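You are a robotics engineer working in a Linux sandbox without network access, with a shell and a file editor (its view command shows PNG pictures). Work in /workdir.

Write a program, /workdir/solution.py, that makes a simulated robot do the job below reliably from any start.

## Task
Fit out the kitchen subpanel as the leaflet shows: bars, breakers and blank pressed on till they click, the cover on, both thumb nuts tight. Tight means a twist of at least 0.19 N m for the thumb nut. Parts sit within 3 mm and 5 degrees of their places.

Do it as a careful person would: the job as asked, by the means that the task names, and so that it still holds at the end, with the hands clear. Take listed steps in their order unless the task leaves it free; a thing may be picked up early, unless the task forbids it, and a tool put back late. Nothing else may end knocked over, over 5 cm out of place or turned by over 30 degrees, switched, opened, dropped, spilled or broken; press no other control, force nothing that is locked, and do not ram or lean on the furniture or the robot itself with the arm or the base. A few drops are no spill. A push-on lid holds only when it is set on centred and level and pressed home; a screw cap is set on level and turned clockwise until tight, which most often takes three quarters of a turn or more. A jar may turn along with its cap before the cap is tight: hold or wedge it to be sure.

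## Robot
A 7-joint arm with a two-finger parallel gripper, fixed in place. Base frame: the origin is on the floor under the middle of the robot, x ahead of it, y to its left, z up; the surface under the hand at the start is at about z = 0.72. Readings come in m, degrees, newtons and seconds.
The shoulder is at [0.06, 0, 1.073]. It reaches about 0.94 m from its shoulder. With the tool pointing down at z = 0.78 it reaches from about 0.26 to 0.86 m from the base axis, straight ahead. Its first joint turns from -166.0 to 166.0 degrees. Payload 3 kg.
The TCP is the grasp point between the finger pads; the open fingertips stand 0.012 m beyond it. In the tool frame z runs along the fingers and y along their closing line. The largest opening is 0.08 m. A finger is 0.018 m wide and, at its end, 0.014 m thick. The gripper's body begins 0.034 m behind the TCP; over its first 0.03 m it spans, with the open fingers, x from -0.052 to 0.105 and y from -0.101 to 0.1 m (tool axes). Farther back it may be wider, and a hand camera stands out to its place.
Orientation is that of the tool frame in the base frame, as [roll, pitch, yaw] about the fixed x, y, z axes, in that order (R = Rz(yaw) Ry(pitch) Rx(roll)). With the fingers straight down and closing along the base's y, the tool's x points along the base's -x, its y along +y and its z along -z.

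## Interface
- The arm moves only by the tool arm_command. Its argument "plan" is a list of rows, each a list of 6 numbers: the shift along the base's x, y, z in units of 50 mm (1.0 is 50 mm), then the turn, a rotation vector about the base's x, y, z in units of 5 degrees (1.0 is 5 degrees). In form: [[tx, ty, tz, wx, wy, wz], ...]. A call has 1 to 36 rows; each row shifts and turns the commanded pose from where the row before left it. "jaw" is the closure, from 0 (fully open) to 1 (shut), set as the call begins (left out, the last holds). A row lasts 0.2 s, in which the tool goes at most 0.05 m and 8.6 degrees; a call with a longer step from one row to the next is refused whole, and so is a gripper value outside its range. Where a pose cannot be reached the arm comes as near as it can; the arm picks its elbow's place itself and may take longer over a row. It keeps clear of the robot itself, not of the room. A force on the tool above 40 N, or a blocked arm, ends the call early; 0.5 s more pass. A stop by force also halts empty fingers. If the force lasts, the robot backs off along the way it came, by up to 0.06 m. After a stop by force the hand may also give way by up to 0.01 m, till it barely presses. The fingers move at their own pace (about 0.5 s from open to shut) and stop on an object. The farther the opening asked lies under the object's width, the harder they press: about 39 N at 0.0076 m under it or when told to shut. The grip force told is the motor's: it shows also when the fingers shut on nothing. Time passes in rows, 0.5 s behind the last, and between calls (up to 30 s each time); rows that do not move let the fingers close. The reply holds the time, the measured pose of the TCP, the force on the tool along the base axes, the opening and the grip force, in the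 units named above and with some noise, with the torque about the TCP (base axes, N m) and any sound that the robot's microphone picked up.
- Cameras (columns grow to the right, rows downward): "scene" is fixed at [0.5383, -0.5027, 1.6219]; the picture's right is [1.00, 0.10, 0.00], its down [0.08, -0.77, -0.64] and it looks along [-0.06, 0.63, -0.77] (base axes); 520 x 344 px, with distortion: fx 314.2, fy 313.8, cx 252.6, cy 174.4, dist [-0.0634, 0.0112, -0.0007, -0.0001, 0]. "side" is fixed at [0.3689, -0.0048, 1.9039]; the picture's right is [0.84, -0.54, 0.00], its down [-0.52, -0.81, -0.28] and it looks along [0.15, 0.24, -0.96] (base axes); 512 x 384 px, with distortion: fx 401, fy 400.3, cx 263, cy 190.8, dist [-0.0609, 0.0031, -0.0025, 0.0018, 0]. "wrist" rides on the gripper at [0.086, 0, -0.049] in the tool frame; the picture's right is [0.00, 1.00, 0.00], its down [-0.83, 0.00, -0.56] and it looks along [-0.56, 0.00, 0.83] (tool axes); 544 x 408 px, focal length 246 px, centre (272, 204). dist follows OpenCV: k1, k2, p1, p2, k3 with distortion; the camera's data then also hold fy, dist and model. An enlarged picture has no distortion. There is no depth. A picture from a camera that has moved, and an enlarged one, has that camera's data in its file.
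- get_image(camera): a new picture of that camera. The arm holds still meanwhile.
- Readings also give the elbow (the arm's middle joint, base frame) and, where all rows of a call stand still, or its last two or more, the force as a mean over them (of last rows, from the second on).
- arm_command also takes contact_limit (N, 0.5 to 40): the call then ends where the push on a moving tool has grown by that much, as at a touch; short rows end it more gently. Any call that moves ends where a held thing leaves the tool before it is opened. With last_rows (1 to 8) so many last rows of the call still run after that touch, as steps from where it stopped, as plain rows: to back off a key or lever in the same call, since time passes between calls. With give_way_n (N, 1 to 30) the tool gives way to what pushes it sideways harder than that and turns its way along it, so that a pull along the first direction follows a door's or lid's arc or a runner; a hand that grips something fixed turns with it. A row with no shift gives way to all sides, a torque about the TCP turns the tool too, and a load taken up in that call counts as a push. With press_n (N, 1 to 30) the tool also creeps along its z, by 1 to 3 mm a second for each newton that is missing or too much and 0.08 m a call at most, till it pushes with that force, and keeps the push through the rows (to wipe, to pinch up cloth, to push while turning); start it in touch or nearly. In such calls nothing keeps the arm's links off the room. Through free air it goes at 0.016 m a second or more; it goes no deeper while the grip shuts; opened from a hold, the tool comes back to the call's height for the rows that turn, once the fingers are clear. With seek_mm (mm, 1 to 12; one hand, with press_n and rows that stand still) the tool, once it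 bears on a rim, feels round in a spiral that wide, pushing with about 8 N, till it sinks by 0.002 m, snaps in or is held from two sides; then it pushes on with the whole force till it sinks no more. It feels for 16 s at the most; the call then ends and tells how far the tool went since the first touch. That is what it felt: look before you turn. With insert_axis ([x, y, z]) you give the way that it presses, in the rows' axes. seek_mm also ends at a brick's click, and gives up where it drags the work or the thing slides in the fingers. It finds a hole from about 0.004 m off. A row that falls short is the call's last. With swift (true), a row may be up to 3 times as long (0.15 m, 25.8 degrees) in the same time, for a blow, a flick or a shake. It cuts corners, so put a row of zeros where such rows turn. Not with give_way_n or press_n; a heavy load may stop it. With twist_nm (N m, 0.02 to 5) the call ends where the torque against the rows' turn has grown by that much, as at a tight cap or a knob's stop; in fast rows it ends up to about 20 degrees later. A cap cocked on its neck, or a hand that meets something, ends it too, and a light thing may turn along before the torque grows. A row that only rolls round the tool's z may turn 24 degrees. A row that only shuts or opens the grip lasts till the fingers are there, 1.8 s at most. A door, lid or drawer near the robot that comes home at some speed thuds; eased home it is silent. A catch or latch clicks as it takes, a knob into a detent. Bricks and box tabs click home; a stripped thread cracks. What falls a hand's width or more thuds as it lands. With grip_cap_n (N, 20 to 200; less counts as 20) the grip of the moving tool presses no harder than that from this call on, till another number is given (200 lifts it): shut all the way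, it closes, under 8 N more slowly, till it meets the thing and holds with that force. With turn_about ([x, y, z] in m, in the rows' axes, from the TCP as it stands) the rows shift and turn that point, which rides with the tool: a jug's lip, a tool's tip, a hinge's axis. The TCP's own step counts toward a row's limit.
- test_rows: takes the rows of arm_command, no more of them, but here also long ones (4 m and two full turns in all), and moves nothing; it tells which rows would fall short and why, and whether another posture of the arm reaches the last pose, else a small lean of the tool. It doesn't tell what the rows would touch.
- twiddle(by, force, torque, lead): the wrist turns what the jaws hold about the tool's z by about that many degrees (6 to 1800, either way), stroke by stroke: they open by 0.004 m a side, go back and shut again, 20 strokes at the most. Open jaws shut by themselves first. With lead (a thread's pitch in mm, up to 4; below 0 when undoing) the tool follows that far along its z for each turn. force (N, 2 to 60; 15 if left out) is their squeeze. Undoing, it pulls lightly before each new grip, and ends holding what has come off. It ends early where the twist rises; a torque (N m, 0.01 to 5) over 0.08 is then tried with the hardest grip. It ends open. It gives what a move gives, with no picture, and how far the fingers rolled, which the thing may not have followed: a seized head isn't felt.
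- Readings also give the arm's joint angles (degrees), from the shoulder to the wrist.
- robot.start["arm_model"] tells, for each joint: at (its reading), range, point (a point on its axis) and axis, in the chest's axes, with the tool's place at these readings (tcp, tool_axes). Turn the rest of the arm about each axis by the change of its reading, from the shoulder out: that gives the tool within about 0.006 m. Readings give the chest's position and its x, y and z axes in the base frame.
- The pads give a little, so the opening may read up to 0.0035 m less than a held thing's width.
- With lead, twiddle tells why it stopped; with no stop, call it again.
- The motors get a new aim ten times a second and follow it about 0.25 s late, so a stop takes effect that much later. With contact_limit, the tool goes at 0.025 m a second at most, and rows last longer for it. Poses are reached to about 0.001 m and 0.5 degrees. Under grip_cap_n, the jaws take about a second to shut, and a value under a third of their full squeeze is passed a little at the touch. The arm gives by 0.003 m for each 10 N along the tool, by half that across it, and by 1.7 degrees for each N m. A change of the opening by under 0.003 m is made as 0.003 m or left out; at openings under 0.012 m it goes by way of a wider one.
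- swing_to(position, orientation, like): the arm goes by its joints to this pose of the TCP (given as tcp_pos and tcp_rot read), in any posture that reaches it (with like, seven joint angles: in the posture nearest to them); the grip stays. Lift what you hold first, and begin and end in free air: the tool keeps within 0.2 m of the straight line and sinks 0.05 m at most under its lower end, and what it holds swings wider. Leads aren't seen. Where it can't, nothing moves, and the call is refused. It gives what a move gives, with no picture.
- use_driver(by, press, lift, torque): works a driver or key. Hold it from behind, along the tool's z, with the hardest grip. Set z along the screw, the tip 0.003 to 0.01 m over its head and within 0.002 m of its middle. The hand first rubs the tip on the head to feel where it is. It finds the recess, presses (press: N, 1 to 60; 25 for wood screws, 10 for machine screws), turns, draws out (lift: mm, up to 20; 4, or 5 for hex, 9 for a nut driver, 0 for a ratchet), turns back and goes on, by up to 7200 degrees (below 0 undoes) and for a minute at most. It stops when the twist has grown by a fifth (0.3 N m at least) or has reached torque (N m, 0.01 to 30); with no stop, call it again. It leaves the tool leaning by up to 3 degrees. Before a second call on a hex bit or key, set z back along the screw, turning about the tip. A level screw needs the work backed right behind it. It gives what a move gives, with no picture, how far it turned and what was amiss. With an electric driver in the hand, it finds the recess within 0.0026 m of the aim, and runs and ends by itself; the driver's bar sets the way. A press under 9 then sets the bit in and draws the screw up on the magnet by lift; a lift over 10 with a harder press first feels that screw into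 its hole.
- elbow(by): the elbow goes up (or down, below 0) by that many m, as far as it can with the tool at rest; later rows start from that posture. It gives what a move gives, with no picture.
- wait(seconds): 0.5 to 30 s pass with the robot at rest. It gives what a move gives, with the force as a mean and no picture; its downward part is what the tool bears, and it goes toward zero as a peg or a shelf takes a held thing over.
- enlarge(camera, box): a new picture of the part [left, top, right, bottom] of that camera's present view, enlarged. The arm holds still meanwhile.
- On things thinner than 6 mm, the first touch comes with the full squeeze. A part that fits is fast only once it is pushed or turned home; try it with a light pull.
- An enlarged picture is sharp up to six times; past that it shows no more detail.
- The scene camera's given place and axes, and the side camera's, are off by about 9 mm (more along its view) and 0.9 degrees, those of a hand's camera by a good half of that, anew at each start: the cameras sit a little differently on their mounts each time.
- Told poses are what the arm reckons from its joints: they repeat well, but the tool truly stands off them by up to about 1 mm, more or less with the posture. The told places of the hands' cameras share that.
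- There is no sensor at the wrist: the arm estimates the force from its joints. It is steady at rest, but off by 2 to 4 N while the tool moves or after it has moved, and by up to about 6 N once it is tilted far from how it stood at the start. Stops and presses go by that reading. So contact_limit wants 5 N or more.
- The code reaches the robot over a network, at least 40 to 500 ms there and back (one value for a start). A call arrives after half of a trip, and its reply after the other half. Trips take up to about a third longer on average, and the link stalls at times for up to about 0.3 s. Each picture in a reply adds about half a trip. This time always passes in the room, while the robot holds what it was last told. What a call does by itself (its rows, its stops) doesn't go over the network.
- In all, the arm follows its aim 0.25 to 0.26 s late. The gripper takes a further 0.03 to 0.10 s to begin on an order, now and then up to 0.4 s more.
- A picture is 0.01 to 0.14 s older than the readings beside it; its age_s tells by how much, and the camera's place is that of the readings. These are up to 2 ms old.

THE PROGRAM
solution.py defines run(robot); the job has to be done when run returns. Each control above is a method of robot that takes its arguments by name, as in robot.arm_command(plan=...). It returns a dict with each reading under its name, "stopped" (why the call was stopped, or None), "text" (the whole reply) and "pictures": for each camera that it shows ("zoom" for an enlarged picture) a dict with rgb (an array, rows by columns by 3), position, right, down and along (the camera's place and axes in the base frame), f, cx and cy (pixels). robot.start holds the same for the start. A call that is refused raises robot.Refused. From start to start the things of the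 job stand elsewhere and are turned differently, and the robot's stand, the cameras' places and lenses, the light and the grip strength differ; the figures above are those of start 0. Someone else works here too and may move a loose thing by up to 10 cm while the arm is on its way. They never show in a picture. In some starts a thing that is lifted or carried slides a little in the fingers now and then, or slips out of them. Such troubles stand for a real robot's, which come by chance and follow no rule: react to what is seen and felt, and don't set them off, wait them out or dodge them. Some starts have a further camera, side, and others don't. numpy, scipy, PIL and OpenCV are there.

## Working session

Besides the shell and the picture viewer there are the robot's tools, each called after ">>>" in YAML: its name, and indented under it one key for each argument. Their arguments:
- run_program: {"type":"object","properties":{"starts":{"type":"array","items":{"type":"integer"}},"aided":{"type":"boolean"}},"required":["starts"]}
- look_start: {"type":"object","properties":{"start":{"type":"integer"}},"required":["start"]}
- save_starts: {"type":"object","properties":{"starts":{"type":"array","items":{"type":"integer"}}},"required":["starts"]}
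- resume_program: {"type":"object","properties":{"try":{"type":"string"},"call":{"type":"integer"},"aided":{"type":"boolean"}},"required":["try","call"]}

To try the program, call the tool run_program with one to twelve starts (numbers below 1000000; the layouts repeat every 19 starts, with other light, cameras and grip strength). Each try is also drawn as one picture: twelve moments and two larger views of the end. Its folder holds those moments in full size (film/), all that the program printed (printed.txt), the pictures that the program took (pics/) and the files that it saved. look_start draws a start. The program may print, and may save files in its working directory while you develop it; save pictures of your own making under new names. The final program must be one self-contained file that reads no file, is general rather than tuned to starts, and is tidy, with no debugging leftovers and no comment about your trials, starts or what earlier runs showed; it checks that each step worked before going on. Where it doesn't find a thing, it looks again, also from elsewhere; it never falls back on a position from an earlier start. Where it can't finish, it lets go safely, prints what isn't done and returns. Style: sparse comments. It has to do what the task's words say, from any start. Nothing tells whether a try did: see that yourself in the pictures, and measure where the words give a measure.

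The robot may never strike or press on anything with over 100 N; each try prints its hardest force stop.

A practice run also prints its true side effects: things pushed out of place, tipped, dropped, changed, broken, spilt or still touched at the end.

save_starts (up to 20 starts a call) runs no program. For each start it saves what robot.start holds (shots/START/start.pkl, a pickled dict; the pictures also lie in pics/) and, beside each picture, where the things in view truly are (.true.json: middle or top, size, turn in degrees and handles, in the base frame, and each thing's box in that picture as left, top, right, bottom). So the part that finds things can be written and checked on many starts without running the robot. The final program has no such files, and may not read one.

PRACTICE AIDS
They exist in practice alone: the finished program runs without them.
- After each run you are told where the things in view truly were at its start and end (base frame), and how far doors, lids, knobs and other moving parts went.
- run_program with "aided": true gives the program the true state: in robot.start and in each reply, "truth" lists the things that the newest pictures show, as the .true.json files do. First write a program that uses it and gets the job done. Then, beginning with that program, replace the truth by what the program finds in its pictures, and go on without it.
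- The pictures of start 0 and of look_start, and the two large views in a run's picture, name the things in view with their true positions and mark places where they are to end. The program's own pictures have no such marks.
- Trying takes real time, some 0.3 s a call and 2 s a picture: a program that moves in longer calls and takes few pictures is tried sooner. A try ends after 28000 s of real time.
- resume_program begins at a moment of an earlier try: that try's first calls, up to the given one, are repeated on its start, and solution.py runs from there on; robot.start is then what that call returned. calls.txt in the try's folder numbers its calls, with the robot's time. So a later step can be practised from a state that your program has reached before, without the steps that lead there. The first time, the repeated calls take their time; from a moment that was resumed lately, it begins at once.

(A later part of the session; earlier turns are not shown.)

View /workdir/v/a.png

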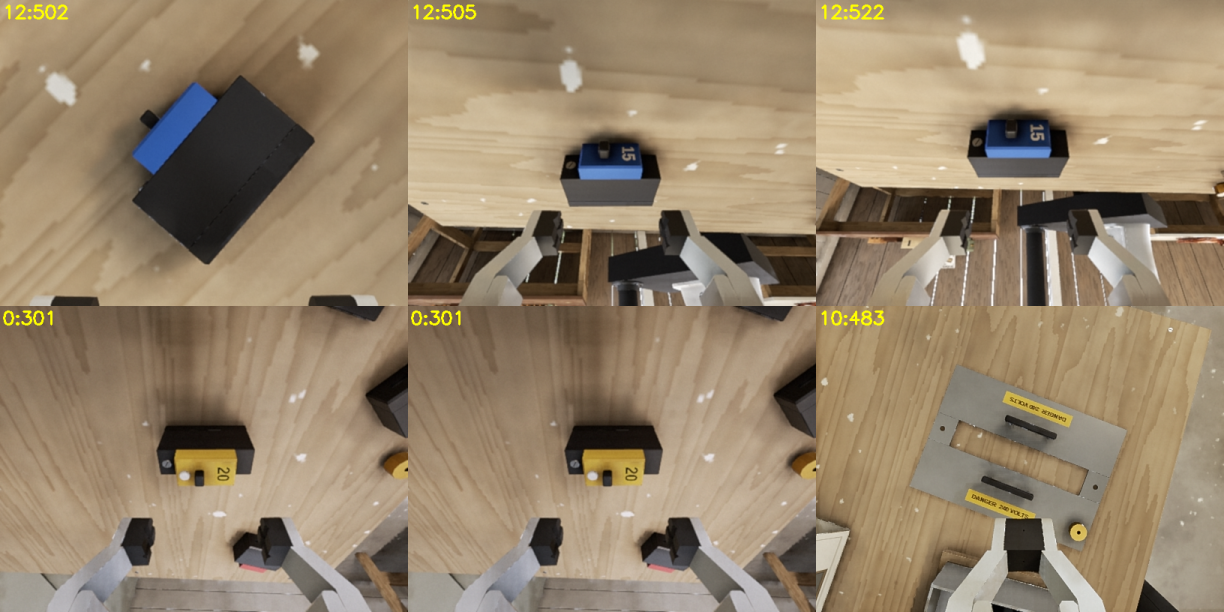

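```bash
cd /workdir && wc -l src/*.py && cat src/a_geom.py src/b_models.py
```

```text
  207 src/a_geom.py
   95 src/b_models.py
  166 src/c_fit.py
  209 src/d_seek.py
  160 src/e_arm.py
  153 src/f_world.py
  227 src/g_look.py
  128 src/h_grips.py
  217 src/i_hand.py
  298 src/j_job.py
   15 src/z_run.py
 1875 total
import collections
import contextlib
import functools
import itertools

import cv2
import numpy as np
from scipy.spatial import ConvexHull, cKDTree
from scipy.spatial.transform import Rotation

MM = 1e-3
EX, EY, EZ = np.eye(3)


# ---------------------------------------------------------------- poses

def unit(v):
    return v / np.linalg.norm(v, axis=-1, keepdims=True)


def shift(x=0.0, y=0.0, z=0.0):
    T = np.eye(4)
    T[:3, 3] = x, y, z
    return T


def spin(axis, degrees):
    x, y, z = axis
    K = np.array([[0, -z, y], [z, 0, -x], [-y, x, 0]])
    a = np.radians(degrees)
    T = np.eye(4)
    T[:3, :3] += np.sin(a) * K + (1 - np.cos(a)) * K @ K
    return T


def frame(R, p):
    T = np.eye(4)
    T[:3, :3], T[:3, 3] = R, p
    return T


def inv(T):
    return frame(T[:3, :3].T, -T[:3, :3].T @ T[:3, 3])


def apply(T, points):
    return np.asarray(points) @ T[:3, :3].T + T[:3, 3]


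def twist(v):
    return frame(Rotation.from_rotvec(v[3:]).as_matrix(), v[:3])


def untwist(T):
    return np.r_[T[:3, 3], Rotation.from_matrix(T[:3, :3]).as_rotvec()]


def apart(A, B):
    """Distance (m) and angle (degrees) between two poses."""
    d = untwist(inv(A) @ B)
    return np.linalg.norm(d[:3]), np.degrees(np.linalg.norm(d[3:]))


def heading(v):
    return np.degrees(np.arctan2(v[1], v[0]))


def wrap(degrees, period=360):
    return (degrees + period / 2) % period - period / 2


def raised(T, dz):
    return shift(z=dz) @ T


DOWN = spin(EY, 180)


# ---------------------------------------------------------------- shapes

class Solid:
    """A convex body; its corners are given in mm."""

    def __init__(self, corners, tone=None, outlined=True):
        self.corners = np.array(corners, float) * MM
        self.tone, self.outlined = tone, outlined
        planes = ConvexHull(self.corners).equations
        self.planes = planes[np.sort(np.unique(planes.round(5) + 0.0, axis=0, return_index=True)[1])]
        self.touch = abs(self.corners @ self.planes[:, :3].T + self.planes[:, 3]) < 1e-6
        self.lo, self.hi = self.corners.min(0), self.corners.max(0)

    def edges(self):
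        for i, j in itertools.combinations(range(len(self.corners)), 2):
            faces = np.flatnonzero(self.touch[i] & self.touch[j])
            if len(faces) == 2:
                yield self.corners[i], self.corners[j], *self.planes[faces, :3]

    def surface(self, spacing):
        """Points spread over the faces, with their normals."""
        for plane, on in zip(self.planes, self.touch.T):
            face, n = self.corners[on], plane[:3]
            u = unit(np.cross(n, np.eye(3)[np.argmin(abs(n))]))
            axes = np.array([u, np.cross(n, u)])
            flat = face @ axes.T
            grids = []
            for lo, hi in zip(flat.min(0), flat.max(0)):
                count = max(1, round((hi - lo) / spacing))
                grids.append(lo + (np.arange(count) + 0.5) * (hi - lo) / count)
            if np.ptp(flat, axis=0).min() > 2.5 * MM:
                points = np.array(list(itertools.product(*grids))) @ axes - plane[3] * n
                for p in points[self.depth(points) < 1e-6]:
                    yield p, n

    def depth(self, points):
        """Roughly the distance from the body; negative inside."""
        return (points @ self.planes[:, :3].T + self.planes[:, 3]).max(-1)

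    def hides(self, points, eye, grow):
        height = points @ self.planes[:, :3].T + self.planes[:, 3] - grow
        rate = (eye - points) @ self.planes[:, :3].T
        t = -height / np.where(abs(rate) < 1e-12, 1e-12, rate)
        entry = np.where(rate < 0, t, 0).max(-1).clip(0)
        leave = np.where(rate >= 0, t, 1).min(-1).clip(None, 1)
        return entry < leave


def span(v):
    return (-v, v) if np.isscalar(v) else v


def box(x, y, z, tone=None, outlined=True):
    return Solid(list(itertools.product(span(x), span(y), span(z))), tone, outlined)


def taper(levels, tone=None, outlined=True):
    """A body through rectangles (x, y, z) stacked along z."""
    return Solid([(a, b, z) for x, y, z in levels for a in span(x) for b in span(y)], tone, outlined)


def circle(x, y, z, radius, sides=12):
    a = np.arange(sides) * 2 * np.pi / sides
    return np.c_[x + radius * np.cos(a), y + radius * np.sin(a), np.full(sides, z)]


def prism(x, y, z, radius, tone=None, outlined=True, sides=12):
    return Solid(np.vstack([circle(x, y, h, radius, sides) for h in z]), tone, outlined)


def rectangle(x, y, z):
    (x0, x1), (y0, y1) = span(x), span(y)
    return np.array([[x0, y0, z], [x1, y0, z], [x1, y1, z], [x0, y1, z]])


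class Shape:
    """Solids and flat outlines (mm, anticlockwise seen from outside), sampled for fitting to pictures."""

    def __init__(self, solids, marks=(), step=2.0, patch=8.0):
        self.solids = solids
        lines = [e for s in solids if s.outlined for e in s.edges()]
        for mark in marks:
            mark = np.array(mark, float) * MM
            n = unit(np.cross(mark[1] - mark[0], mark[2] - mark[1]))
            lines += [(a, b, n, -n) for a, b in zip(mark, np.roll(mark, -1, 0))]
        rows = [np.zeros((0, 12))]
        for a, b, n1, n2 in lines:
            count = max(1, round(np.linalg.norm(b - a) / (step * MM)))
            t = (np.arange(count)[:, None] + 0.5) / count
            rows.append(np.c_[a + t * (b - a), np.tile(np.r_[unit(b - a), n1, n2], (count, 1))])
        self.points, self.tangents, self.left, self.right = np.hsplit(np.vstack(rows), 4)
        self.is_mark = (self.left * self.right).sum(1) < -0.999
        spots = [(p, n, s.tone) for s in solids if s.tone is not None for p, n in s.surface(patch * MM)]
        self.spots, self.normals, self.tones = (np.array([s[i] for s in spots]) for i in range(3))
        self.corners = np.vstack([s.corners for s in solids])
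        self.lo, self.hi = self.corners.min(0), self.corners.max(0)
        self.centre = (self.lo + self.hi) / 2
        self.radius = np.linalg.norm(self.hi - self.lo) / 2

    def cloud(self):
        """Points all over the shape, for keeping clear of it."""
        points = [p for s in self.solids for p, _ in s.surface(12 * MM)]
        for a, b, *_ in (e for s in self.solids for e in s.edges()):
            points += list(np.linspace(a, b, int(np.linalg.norm(b - a) / (6 * MM)) + 2))
        return np.unique(np.round(points, 4), axis=0)

    def distance(self, points, most):
        """Roughly how near the points come, up to most."""
        points = points[((points > self.lo - most) & (points < self.hi + most)).all(1)]
        return min(most, self.depth(points).min()) if len(points) else most

    def hides(self, points, eye, grow=-0.2 * MM):
        hidden = np.zeros(len(points), bool)
        for solid in self.solids:
            hidden |= solid.hides(points, eye, grow)
        return hidden

    def depth(self, points):
        return np.min([s.depth(points) for s in self.solids], 0)

    def outline(self, eye):
        """Which edge points can be seen from eye."""
        ray = unit(eye - self.points)
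        a, b = (ray * self.left).sum(1), (ray * self.right).sum(1)
        sharp = (self.left * self.right).sum(1) < 0.3
        shown = np.where(self.is_mark, a > 0.15, (a * b < 0) | (sharp & (np.minimum(a, b) > 0.15)))
        index = np.flatnonzero(shown)
        return index[~self.hides(self.points[index], eye)]


# ---------------------------------------------------------------- the things, in mm

WOOD, DARK, RED, BLUE, GREEN, YELLOW, COPPER, BRASS, WHITE, GREY, DULL = range(11)
PITCH, FLOOR, BED, RIM, LEDGE, SHEET, STUD, PINS = 25.8, 13.5, 18.5, 66.0, 68.0, 2.0, 138.0, 72.0
BENCH = np.array([[-0.65, -0.22], [0.65, 0.51]])
UPRIGHT = np.eye(4)
STUDS = [Solid(np.vstack([circle(x, 0, z, r) for z, r in ((64, 2.9), (77.2, 2.9), (79.8, 2.1))])) for x in (-STUD, STUD)]


class Kind:
    """A sort of part: its shape, the tone to seek it by and the ways it can lie."""

    def __init__(self, name, shape, tone, rests, period=360, blur=6.0, bulk=None):
        self.name, self.shape, self.tone, self.period, self.blur = name, shape, tone, period, blur * MM
        self.bulk = Shape(bulk, step=5) if bulk else shape
        self.rests = [raised(R, -apply(R, shape.corners)[:, 2].min()) for R in rests]


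def breaker(name, tone, half):
    nose = taper([(half, 22, 44), (half, 22, 58.5), (half - 1.4, 20.6, 60)], tone)
    toggle = box(half - 7.9, (-7.6, -1.4), (59, 68.4), DARK)
    screws = [circle(x, -30.3, 46.3, 3.2) for x in ([0] if half < 20 else [-PITCH / 2, PITCH / 2])]
    shape = Shape([box(half - 0.1, 37.8, (0.1, 45.4), DARK), nose, toggle], screws, step=1.5, patch=7)
    rests = [UPRIGHT, spin(EY, 90), spin(EY, -90)]
    return Kind(name, shape, tone, rests)


def bar(name, base, metal, tone):
    marks = [circle(x, 0, 0, 3.6)[::-1] for x in (-40, 40)]
    for x in np.arange(-4, 5) * 11:
        hole = circle(x, 14, 5.8, 1.9, 8)[:, [0, 2, 1]]
        marks += [hole[::-1], hole * [1, -1, 1], circle(x, 0, 22, 3.2, 8)]
    shape = Shape([box(54.8, 7.75, (0, 9), base), box(51.7, 5.8, (8, 20.7), metal)], marks, step=1.5, patch=7)
    return Kind(name, shape, tone, [UPRIGHT, spin(EX, 99.6)], blur=4)


def cover():
    sheet = [box(155, y, (0, SHEET), GREY, False) for y in ((-110, -23.8), (23.8, 110))]
    sheet += [box(x, 23.8, (0, SHEET), GREY, False) for x in ((-155, -117.3), (117.3, 155))]
    labels = [box(60, (y - 10, y + 10), (1, SHEET + 0.2), YELLOW) for y in (-88, 88)]
    handles = [box(40.8, (y - 4.5, y + 4.5), (23, 35), DARK) for y in (-50, 50)]
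    posts = [prism(x, y, (1, 24), 4, outlined=False, sides=6) for x in (-34, 34) for y in (-50, 50)]
    marks = [rectangle(154.8, 109.7, SHEET), rectangle(117.4, 23.6, SHEET)]
    marks += [circle(x, 0, SHEET, 4) for x in (-STUD, STUD)]
    return Kind('cover', Shape(sheet + labels + handles + posts, marks, step=3, patch=16), YELLOW, [UPRIGHT], 180)


def panel():
    walls = [box(155, y, (FLOOR, RIM), DULL, False) for y in ((-110, -106), (106, 110))]
    walls += [box(x, 110, (FLOOR, RIM), DULL, False) for x in ((-155, -151), (151, 155))]
    floor = [box(167, 122, (0, 9), None, False), box(155, 110, (9, FLOOR), DULL, False)]
    bed = [box(121.2, 43.7, (FLOOR, BED), DARK, False), box(116.3, (13.6, 26.4), (BED - 1, BED + 0.8), COPPER, False)]
    rails = [box(121.2, y, (FLOOR, 22.5), None, False) for y in ((-43.7, -39.5), (39.5, 43.7))]
    slots = np.arange(-4, 5) * PITCH
    stabs = [box((x - 0.6, x + 0.6), (13.5, 26.5), (BED, 28), None, False) for x in slots]
    labels = [box((x - 7.1, x + 7.1), (-58.1, -43.9), (FLOOR - 1, FLOOR + 0.25), WHITE, False) for x in slots]
    posts = [prism(x, 0, (FLOOR, RIM - 1), 7) for x in (-STUD, STUD)]
    pins = [prism(x, y, (FLOOR, 20.3), 3, sides=8) for x in (-40, 40) for y in (-PINS, PINS)]
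    marks = [rectangle(154.9, 109.9, RIM), rectangle(151, 106, RIM), rectangle(116.3, (13.6, 26.4), BED + 0.8)]
    marks += [rectangle((x - 7.1, x + 7.1), (-58.1, -43.9), FLOOR + 0.25) for x in slots]
    solids = walls + floor + bed + rails + stabs + labels + posts + STUDS + pins
    bulk = walls + floor + [box(121.2, 43.7, (FLOOR, BED))] + [box((x - 7, x + 7), 7, (0, 80)) for x in (-STUD, STUD)]
    return Kind('panel', Shape(solids, marks, step=3, patch=22), COPPER, [UPRIGHT], blur=45, bulk=bulk)


def leaflet():
    face = [(x, y, z) for x in (-210, 210) for y, z in ((0, 0), (143, 265), (147, 263), (5, 0))]
    prop = [(x, y, z) for x in (-205, 205) for y, z in ((6, 0), (100, 172), (185, 0))]
    return Kind('leaflet', Shape([Solid(face, WHITE), Solid(prop, None, False)], step=8, patch=40), WHITE, [UPRIGHT], blur=60)


PANEL, LEAFLET, COVER = panel(), leaflet(), cover()
GROUND_BAR, NEUTRAL_BAR = bar('ground bar', GREEN, COPPER, GREEN), bar('neutral bar', GREY, DULL, GREY)
DOUBLE = breaker('double breaker', GREEN, 25.3)
RED_BREAKER, BLUE_BREAKER, YELLOW_BREAKER = (
    breaker(name + ' breaker', tone, 12.4) for name, tone in (('red', RED), ('blue', BLUE), ('yellow', YELLOW)))
NUT = Kind('thumb nut', Shape([prism(0, 0, (4.2, 16), 13.2, BRASS), prism(0, 0, (0, 4.5), 8.1)], [circle(0, 0, 16, 3.1)],
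                              step=1.2, patch=5), BRASS, [UPRIGHT], 30)
BLANK = Kind('blank', Shape([box(10.8, 22.4, (0, 4.5), DARK), box(11.8, 27.8, (4, 6.5), DARK),
                             box(4.9, 16.7, (6, 23.3), DARK)], step=1.2, patch=6), DARK, [UPRIGHT], 180)
BARS, BREAKERS = (GROUND_BAR, NEUTRAL_BAR), (DOUBLE, RED_BREAKER, BLUE_BREAKER, YELLOW_BREAKER)
STOCK = {COVER: 1, DOUBLE: 1, RED_BREAKER: 2, BLUE_BREAKER: 2, YELLOW_BREAKER: 2, GROUND_BAR: 1, NUT: 2,
         NEUTRAL_BAR: 1, BLANK: 1}

STAND = Shape([box((-50, 195), 185, (690, 760)), prism(60, 0, (750, 1150), 105, sides=8)], step=50)
FINGER = Shape([box(9.5, (0, 14.5), (-8, 12)), taper([(10, (4, 16), -8), (11, (8, 27), -24), (11, (0, 27), -40)])])
PALM = Shape([taper([(23, 102, -34), (33, 104, -50), (33, 104, -100)]), box((-54, -25), 17, (-80, -36)),
              Solid([(x, y, z) for x, z in ((97, -41), (113, -65), (92, -81), (25, -85), (25, -55)) for y in (-15, 15)]),
              prism(0, 0, (-170, -100), 48, sides=8), box(35, (0, 96), (-150, -100))], step=50)


def fingers(tool, gap):
    return [(FINGER, tool @ spin(EZ, a) @ shift(y=gap / 2)) for a in (0, 180)]
```

```bash
cd /workdir && cat src/c_fit.py src/d_seek.py
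```

```text
# ---------------------------------------------------------------- pictures

class View:
    """A picture of the wrist camera. The mount's correction is shared by all views."""

    def __init__(self, picture, tool, gap, mount):
        self.rgb = np.asarray(picture['rgb'], np.uint8)
        self.smooth = cv2.GaussianBlur(np.sqrt(self.rgb + np.float32(8)) * 2048, (0, 0), 0.8).astype(np.uint16)
        self.f, self.middle = picture['f'], np.array([picture['cx'], picture['cy']]) - 0.5
        axes = np.c_[picture['right'], picture['down'], picture['along']]
        self.told = frame(Rotation.from_matrix(axes).as_matrix(), picture['position'])
        self.tool, self.gap, self.mount = tool, gap, mount
        self.size = np.array(self.rgb.shape[1::-1])
        self.maps = None

    @property
    def pose(self):
        return self.told @ self.mount

    def pixels(self, local):
        return self.f * local[..., :2] / local[..., 2:].clip(1e-3) + self.middle

    def project(self, points):
        return self.pixels(apply(inv(self.pose), points))

    def inside(self, uv, margin=0):
        return ((uv > margin) & (uv < self.size - 1 - margin)).all(-1)

    def on_plane(self, uv, z):
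        pose = self.pose
        rays = np.c_[(np.atleast_2d(uv) - self.middle) / self.f, np.ones(np.size(uv) // 2)] @ pose[:3, :3].T
        return pose[:3, 3] + rays * ((z - pose[2, 3]) / rays[:, 2:].clip(None, -1e-3))

    def blocked(self, points, others):
        """Which of the points lie behind the fingers or behind one of others, given as (shape, pose)."""
        eye = self.pose[:3, 3]
        hidden = np.zeros(len(points), bool)
        if len(points):
            rays = unit(points - eye)
            for shape, T in list(others) + fingers(self.tool, self.gap):
                to = apply(T, shape.centre) - eye
                near = np.linalg.norm(np.cross(rays, to), axis=1) < shape.radius + 2 * MM
                if near.any():
                    back = inv(T)
                    hidden[near] |= shape.hides(apply(back, points[near]), apply(back, eye), 0.8 * MM)
        return hidden


def sample(image, uv):
    flat = uv.reshape(-1, uv.shape[-2], 2).astype(np.float32)
    out = cv2.remap(image, flat, None, cv2.INTER_LINEAR, borderMode=cv2.BORDER_REPLICATE)
    return out.reshape(uv.shape[:-1] + image.shape[2:]).astype(np.float32)


class Edges:
    """The edges of a shape that one view shows, and where they are found in it."""

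    def __init__(self, view, shape, T, others):
        self.view, self.shape = view, shape
        index = shape.outline(apply(inv(T), view.pose[:3, 3]))
        world = apply(T, shape.points[index])
        keep = view.inside(view.project(world), 4)
        keep[keep] = ~view.blocked(world[keep], others)
        self.index = index[keep]

    def search(self, T, reach):
        """Looks across each edge, as far as reach (m), for the strongest step."""
        view = self.view
        M = inv(view.pose) @ T
        local = apply(M, self.shape.points[self.index])
        uv = view.pixels(local)
        along = view.pixels(local + self.shape.tangents[self.index] @ M[:3, :3].T * 1e-4) - uv
        self.scale = view.f / local[:, 2]
        lengthwise = np.linalg.norm(along, axis=1) / (1e-4 * self.scale)
        along = unit(along + 1e-12)
        self.normal = along[:, ::-1] * [1, -1]
        pixels = max(reach * np.median(self.scale), 1.5)
        steps = np.arange(-np.ceil(pixels) - 2, np.ceil(pixels) + 3)
        grid = uv[:, None] + steps[:, None] * self.normal[:, None]
        profile = sum(sample(view.smooth, grid + k * along[:, None]) for k in (-1.5, 0, 1.5)) / (3 * 128)
        slope = np.linalg.norm(profile[:, 2:] - profile[:, :-2], axis=2) / 2
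        mid = slope[:, 1:-1]
        peaks = (mid >= slope[:, :-2]) & (mid > slope[:, 2:])
        merit = peaks * np.sqrt(mid) * np.exp(-0.5 * (steps[2:-2] / (0.7 * pixels)) ** 2)
        k, rows = merit.argmax(1) + 1, np.arange(len(uv))
        a, b, c = slope[rows, k - 1], slope[rows, k], slope[rows, k + 1]
        offset = steps[k + 1] + (0.5 * (a - c) / np.minimum(a - 2 * b + c, -1e-6)).clip(-0.5, 0.5)
        self.found = uv + offset[:, None] * self.normal
        self.weight = (merit.max(1) > 0) * (lengthwise > 0.25) * ((b - 1.5) / 8).clip(0, 1)
        self.sigma = max(0.3 * pixels, 0.5)

    def equations(self, T):
        """Misfits (pixels) and their rates by a twist of the shape and by one of the camera."""
        M = inv(self.view.pose) @ T
        points = self.shape.points[self.index]
        local = apply(M, points)
        misfit = ((self.found - self.view.pixels(local)) * self.normal).sum(1)
        pull = np.c_[self.normal, -(self.normal * local[:, :2]).sum(1) / local[:, 2]] * (self.view.f / local[:, 2:])
        own = pull @ M[:3, :3]
        weight = self.weight / (1 + (misfit / self.sigma) ** 2) ** 2 / self.sigma ** 2
        return misfit, weight, np.c_[own, np.cross(points, own)], -np.c_[pull, np.cross(local, pull)]

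    def agreement(self, T):
        """Per point, how well an edge of the picture lies on the model's."""
        misfit = self.equations(T)[0]
        return (self.weight > 0.1) * (abs(misfit) < np.maximum(0.9, 0.45 * MM * self.scale))


def slack(xy, z, tilt, yaw):
    """How far (mm, degrees) a pose may be off along and about the base's axes."""
    return np.r_[np.array([xy, xy, z]) * MM, np.radians([tilt, tilt, yaw])]


def fit(views, shape, T, loose, reaches=(4, 2, 1, 0.6), others=(), axes=np.eye(3)):
    """Moves the shape onto the edges in the views. Gives the pose and the share of edge points that agree."""
    start, edges = T, []
    basis = np.kron(np.eye(2), axes.T @ T[:3, :3])
    prior = basis.T @ np.diag(loose ** -2.0) @ basis * 20
    for reach in reaches:
        edges = [e for e in (Edges(v, shape, T, others) for v in views) if len(e.index) > 8]
        for _ in range(2):
            for e in edges:
                e.search(T, reach * MM)
            for _ in range(2):
                H, g = prior.copy(), -prior @ untwist(inv(start) @ T)
                for e in edges:
                    misfit, weight, J, _ = e.equations(T)
                    H += J.T @ (J * weight[:, None])
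                    g += J.T @ (weight * misfit)
                T = T @ twist(np.linalg.solve(H, g))
    return T, np.concatenate([e.agreement(T) for e in edges]).mean() if edges else 0.0


def fit_part(views, kind, T, *args):
    """Like fit. A nut counts as round: it keeps the turn that it is given."""
    if kind is not NUT:
        return fit(views, kind.shape, T, *args)
    found, agreement = max((fit(views, kind.shape, T @ spin(EZ, yaw), *args) for yaw in (0, 10, 20)), key=lambda f: f[1])
    return found @ spin(EZ, heading((inv(found) @ T)[:, 0])), agreement


def calibrate(views, shape, T):
    """Fits the camera's mount and a fixed shape's pose together; each view may be off a little besides."""
    mount, start, told = views[0].mount, T, [v.told for v in views]
    sizes = [slack(30, 1, 0.01, 10), slack(8, 8, 0.5, 0.5)] + [slack(0.1, 0.1, 0.015, 0.015)] * len(views)
    prior = np.diag(np.concatenate(sizes) ** -2.0)
    for reach in (18, 14, 10, 7, 5, 3, 2, 1.2, 0.8, 0.6):
        edges = [Edges(v, shape, T, ()) for v in views]
        for _ in range(4):
            off = [inv(start) @ T, mount] + [inv(U) @ v.told for U, v in zip(told, views)]
            H, g = prior.copy(), -prior @ np.concatenate([untwist(U) for U in off])
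            for i, e in enumerate(edges):
                if len(e.index) > 8:
                    e.search(T, reach * MM)
                    misfit, weight, J, C = e.equations(T)
                    A = np.zeros((len(misfit), len(g)))
                    A[:, :12], A[:, 12 + 6 * i:18 + 6 * i] = np.c_[J, C], C
                    H += A.T @ (A * weight[:, None])
                    g += A.T @ (weight * misfit)
            steps = [twist(v) for v in np.linalg.solve(H, g).reshape(-1, 6)]
            T, mount[:] = T @ steps[0], mount @ steps[1]
            for view, step in zip(views, steps[2:]):
                view.told = view.told @ step
    return T, np.concatenate([e.agreement(T) for e in edges if len(e.index) > 8]).mean()


# ---------------------------------------------------------------- finding things by their tones

def ramp(v, zero, one):
    return ((v - zero) / (one - zero)).clip(0, 1)


def bench_colour(pixels, percentile):
    """The colour of the bench top among the pixels, to undo the camera's cast and brightness."""
    r, g, b = pixels.T.astype(np.float32)
    warmth = (r - b) / (r + 1)
    woody = (r > g) & (g > b) & (r > 70) & (warmth < 0.6)
    return np.median(pixels[woody & (warmth > np.percentile(warmth[woody], percentile))], 0)


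def tone_maps(rgb, wood):
    """Per pixel, how much (0 to 255) it looks like each tone."""
    rgb = cv2.GaussianBlur(rgb.astype(np.float32), (0, 0), 0.6)
    gain = np.float32([1.0, 0.83, 0.62] / wood)
    glare = ramp(rgb.max(2, keepdims=True), 235, 255)
    hue, sat, val = cv2.split(cv2.cvtColor(rgb * (gain * (1 - glare) + gain.mean() * glare), cv2.COLOR_RGB2HSV))

    def band(centre, full, none):
        return ramp(abs(wrap(hue - centre)), none, full)

    lit = ramp(val, 0.15, 0.28)
    maps = {
        WOOD: band(33, 9, 18) * ramp(sat, 0.16, 0.26) * ramp(sat, 0.62, 0.52) * ramp(val, 0.3, 0.5),
        DARK: np.maximum(ramp(val, 0.62, 0.42) * ramp(sat, 0.42, 0.26), ramp(val, 0.26, 0.16)),
        RED: band(0, 9, 17) * ramp(sat, 0.35, 0.55) * lit,
        BLUE: band(220, 20, 35) * ramp(sat, 0.25, 0.42) * lit,
        GREEN: band(128, 30, 50) * ramp(sat, 0.2, 0.35) * lit,
        YELLOW: band(50, 8, 15) * ramp(sat, 0.42, 0.58) * ramp(val, 0.3, 0.5),
        COPPER: band(20, 7, 14) * ramp(sat, 0.44, 0.58) * lit,
        BRASS: np.maximum(band(42, 11, 19) * ramp(sat, 0.52, 0.66) * lit,
                          band(54, 10, 16) * ramp(sat, 0.06, 0.15) * ramp(val, 1.1, 1.25)),
        WHITE: ramp(sat, 0.24, 0.14) * ramp(val, 0.75, 1.0),
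        GREY: ramp(sat, 0.24, 0.14) * ramp(val, 0.3, 0.45)}
    maps[DULL] = np.maximum(maps[DARK], maps[GREY])
    return np.dstack([(maps[tone] * 255).astype(np.uint8) for tone in range(len(maps))])


def look_up(view, points, tones):
    uv = view.project(points)
    column, row = np.moveaxis(uv.round().astype(int).clip(0, view.size - 1), -1, 0)
    return view.maps[row, column, tones] / 255, view.inside(uv)


def likeness(views, kind, T, others, offsets=np.zeros((1, 3)), ground=None):
    """How well the tones in the views fit a part at T, for each offset. Bare bench should show round it."""
    shape = kind.shape
    points, tones = shape.spots, shape.tones
    if ground is not None:
        corners = apply(T, shape.corners)
        ring = np.linspace(0, 2 * np.pi, 24, endpoint=False)
        out = np.c_[np.cos(ring), np.sin(ring), np.zeros(24)]
        outer = corners[(corners @ out.T).argmax(0)]
        halo = np.vstack([outer, (outer + np.roll(outer, 1, 0)) / 2]) + np.vstack([out, out]) * (4 * MM + 0.06 * shape.radius)
        halo[:, 2] = ground
        points, tones = np.vstack([points, apply(inv(T), halo)]), np.r_[tones, np.full(48, WOOD)]
    world = apply(T, points)
    groups, mirrors = np.unique(tones), np.zeros(len(tones), bool)
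    if kind is NEUTRAL_BAR:
        mirrors[:len(shape.spots)] = (shape.tones == DULL) & (shape.normals @ T[2, :3] < 0.5)
    total, count = np.zeros((len(offsets), len(groups))), np.zeros((len(offsets), len(groups)))
    for view in views:
        eye = apply(inv(T), view.pose[:3, 3])
        facing = np.ones(len(points))
        facing[:len(shape.spots)] = (unit(eye - shape.spots) * shape.normals).sum(1)
        index = np.flatnonzero((facing > 0.15) & ~mirrors)
        index = index[~shape.hides(points[index], eye, -0.05 * MM)]
        index = index[~view.blocked(world[index], others)]
        value, inside = look_up(view, world[index] + offsets[:, None], tones[index])
        member = (tones[index, None] == groups) * facing[index, None]
        total += (value * inside) @ member
        count += inside @ member
    weight = np.where(groups == WOOD, 0.6, 1.0)
    shown = count / (count + 1.5) if kind in BARS else np.ones_like(count)
    return (total / (count + 1.5)) @ weight / ((0.3 + 0.7 * shown) @ weight)


def anchors(view, kind, others, ground):
    """Places at which the view shows much of the kind's tone, with their strength."""
    scale = view.f / max(view.pose[2, 3] - ground, 0.05)
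    sigma = kind.blur * scale
    shrink = max(1.0, sigma / 2)
    tone = cv2.resize(view.maps[..., kind.tone] / np.float32(255), None, fx=1 / shrink, fy=1 / shrink, interpolation=cv2.INTER_AREA)
    near, far = (cv2.GaussianBlur(tone, (0, 0), k * sigma / shrink, borderType=cv2.BORDER_REPLICATE) for k in (1, 4))
    tone = near - far if kind.tone in (GREY, DARK) else near
    floor = 0.03 if kind is PANEL else 0.2
    rows, columns = np.nonzero((tone >= cv2.dilate(tone, np.ones((7, 7)))) & (tone > floor))
    height = np.median(kind.shape.spots[kind.shape.tones == kind.tone, 2])
    places = view.on_plane((np.c_[columns, rows] + 0.5) * shrink - 0.5, ground + (height if len(kind.rests) == 1 else 0.02))
    free = ~view.blocked(places, others)
    return list(zip(tone[rows, columns][free], [view] * free.sum(), places[free]))


def settle(views, kind, T, others, ground, reaches):
    """Fits a part that rests on a level surface; gives how well it fits (0 to 1) and its pose."""
    T, agreement = fit_part(views, kind, T, slack(10, 1, 0.3, 10), reaches, others)
    return 0.65 * likeness(views, kind, T, others, ground=ground)[0] + 0.35 * agreement, T


def showing(views, place, others, count):
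    """The views that show a place largest."""
    place = np.array([place])
    good = [v for v in views if v.inside(v.project(place), 10)[0] and not v.blocked(place + [0, 0, 0.01], others)[0]]
    return sorted(good, key=lambda v: np.linalg.norm(place - v.pose[:3, 3]) ** 2 / v.f)[:count]


def poses_near(views, kind, place, others, ground):
    """The best poses of a part whose tone shows at place."""
    shape = kind.shape
    stride = shape.radius / 14 if shape.radius > 0.1 else 4 * MM
    steps = np.arange(-4, 5) * stride
    offsets = np.array([(x, y, 0) for x in steps for y in steps])
    coloured = shape.spots[shape.tones == kind.tone]
    hubs = [coloured[coloured[:, 1] > 0].mean(0) if kind is COVER else coloured.mean(0)]
    period = 360 if kind is COVER else kind.period
    trials = []
    for rest, yaw, hub in itertools.product(kind.rests, np.arange(0, period, 6 if shape.radius > 0.1 else 12), hubs):
        T = raised(spin(EZ, yaw) @ rest, ground)
        T[:2, 3] += place[:2] - apply(T, hub)[:2]
        scores = likeness(views[:2], kind, T, others, offsets, ground)
        trials.append((scores.max(), shift(*offsets[scores.argmax()]) @ T))
    trials.sort(key=lambda trial: -trial[0])
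    chosen = []
    for score, T in trials:
        if score > max(0.35, trials[0][0] - 0.12) and len(chosen) < 4 and all(apart(T, U)[1] > 20 for U in chosen):
            chosen.append(T)
    reaches = (16, 10, 6, 4, 2, 1) if shape.radius > 0.1 else (5, 3, 2, 1)
    return [settle(views, kind, T, others, ground, reaches) for T in chosen]


def toggle_shows(views, kind, T):
    """How dark the views are where the toggle of a breaker at T would be."""
    toggle, values = kind.shape.solids[2], []
    spots = [(p, n) for p, n in toggle.surface(1.5 * MM) if p[2] > 0.062]
    points, normals = np.array(spots).transpose(1, 0, 2)
    for view in views:
        facing = (unit(apply(inv(T), view.pose[:3, 3]) - points) * normals).sum(1) > 0.2
        world = apply(T, points[facing])
        value, inside = look_up(view, world[~view.blocked(world, [(kind.shape, T)])], DARK)
        values += list(value[inside])
    return np.sum(values) / (len(values) + 2)


def centred(kind, rest):
    """A part in one of its rests with its middle over the origin."""
    return shift(*-apply(kind.rests[rest], kind.shape.centre)[:2]) @ kind.rests[rest]


def polish(views, kind, T, others, ground):
    """Refits a part, minding that a bar looks alike along its length and a breaker from both ends."""
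    guesses = [T]
    if kind in BARS:
        middle = shift(*apply(T, kind.shape.centre)[:2], ground) @ spin(EZ, heading(T[:3, 0]))
        guesses = [middle @ shift(x=d * MM) @ spin(EZ, yaw) @ centred(kind, rest)
                   for d in (0, -5, 5, -11, 11, -17, 17, -23, 23) for rest, yaw in ((0, 0), (1, 0), (1, 180))]
    reaches = (10, 6, 4, 2, 1, 0.6) if kind is COVER else (4, 2.5, 1.5, 1, 0.6)
    score, T = max((settle(views, kind, U, others, ground, reaches) for U in guesses), key=lambda f: f[0])
    if kind in BREAKERS:
        turned = settle(views, kind, T @ spin(EZ, 180), others, ground, (1.5, 1, 0.6))
        return max((score, T), turned, key=lambda f: f[0] + 0.5 * toggle_shows(views, kind, f[1]))
    return score, T


def overlaps(kind, T, others):
    inner = apply(T, kind.shape.centre + 0.7 * (kind.shape.spots - kind.shape.centre))
    return any((shape.depth(apply(inv(U), inner)) < 0).mean() > 0.05 for shape, U in others)


def seek(views, kind, others, ground, wanted=1, allowed=lambda place: True):
    """Up to wanted parts of a kind in the views, as (score, pose), best first."""
    leads = [a for v in views for a in anchors(v, kind, others, ground) if allowed(a[2])]
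    places = np.array([place for _, _, place in leads]).reshape(-1, 3)
    reach = max(0.015, kind.shape.radius / 3)
    strengths = np.array([strength for strength, _, _ in leads])
    support = [strength + 0.3 * np.sqrt(strengths[np.linalg.norm(places - place, axis=1) < reach].sum())
               for strength, _, place in leads]
    tried, found = [], []
    for i in np.argsort(support)[::-1]:
        _, view, place = leads[i]
        if len(tried) < 5 + 4 * wanted and all(np.linalg.norm(place - p) > reach for p in tried):
            tried.append(place)
            best = [view] + [v for v in showing(views, place, others, 3) if v is not view][:2]
            for _, T in poses_near(best, kind, place, others, ground):
                if not overlaps(kind, T, others):
                    found.append(settle(showing(views, apply(T, kind.shape.centre), others, 6) or best, kind, T, others, ground, (2, 1)))
    chosen = []
    for score, T in sorted(found, key=lambda f: -f[0]):
        if score > 0.4 and not overlaps(kind, T, [(kind.shape, U) for _, U in chosen]):
            chosen.append((score, T))
    return chosen[:wanted]


def find_leaflet(views, panel):
    """The leaflet stands behind the panel and roughly faces the way it does."""
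    grid = np.array([(x, y, 0) for x in np.arange(-0.42, 0.43, 0.02) for y in np.arange(0.12, 0.42, 0.012)])
    offsets, trials = grid @ panel[:3, :3].T, []
    for yaw in range(-45, 46, 5):
        T = panel @ spin(EZ, yaw)
        scores = likeness(views, LEAFLET, T, (), offsets, panel[2, 3])
        trials.append((scores.max(), shift(*offsets[scores.argmax()]) @ T))
    best = max(trials, key=lambda trial: trial[0])[1]
    fits = [settle(views, LEAFLET, best @ shift(x=d), [(PANEL.bulk, panel)], panel[2, 3], (24, 16, 10, 6, 4, 2))
            for d in np.arange(-0.16, 0.17, 0.04)]
    return max(fits, key=lambda f: f[0])[1]
```

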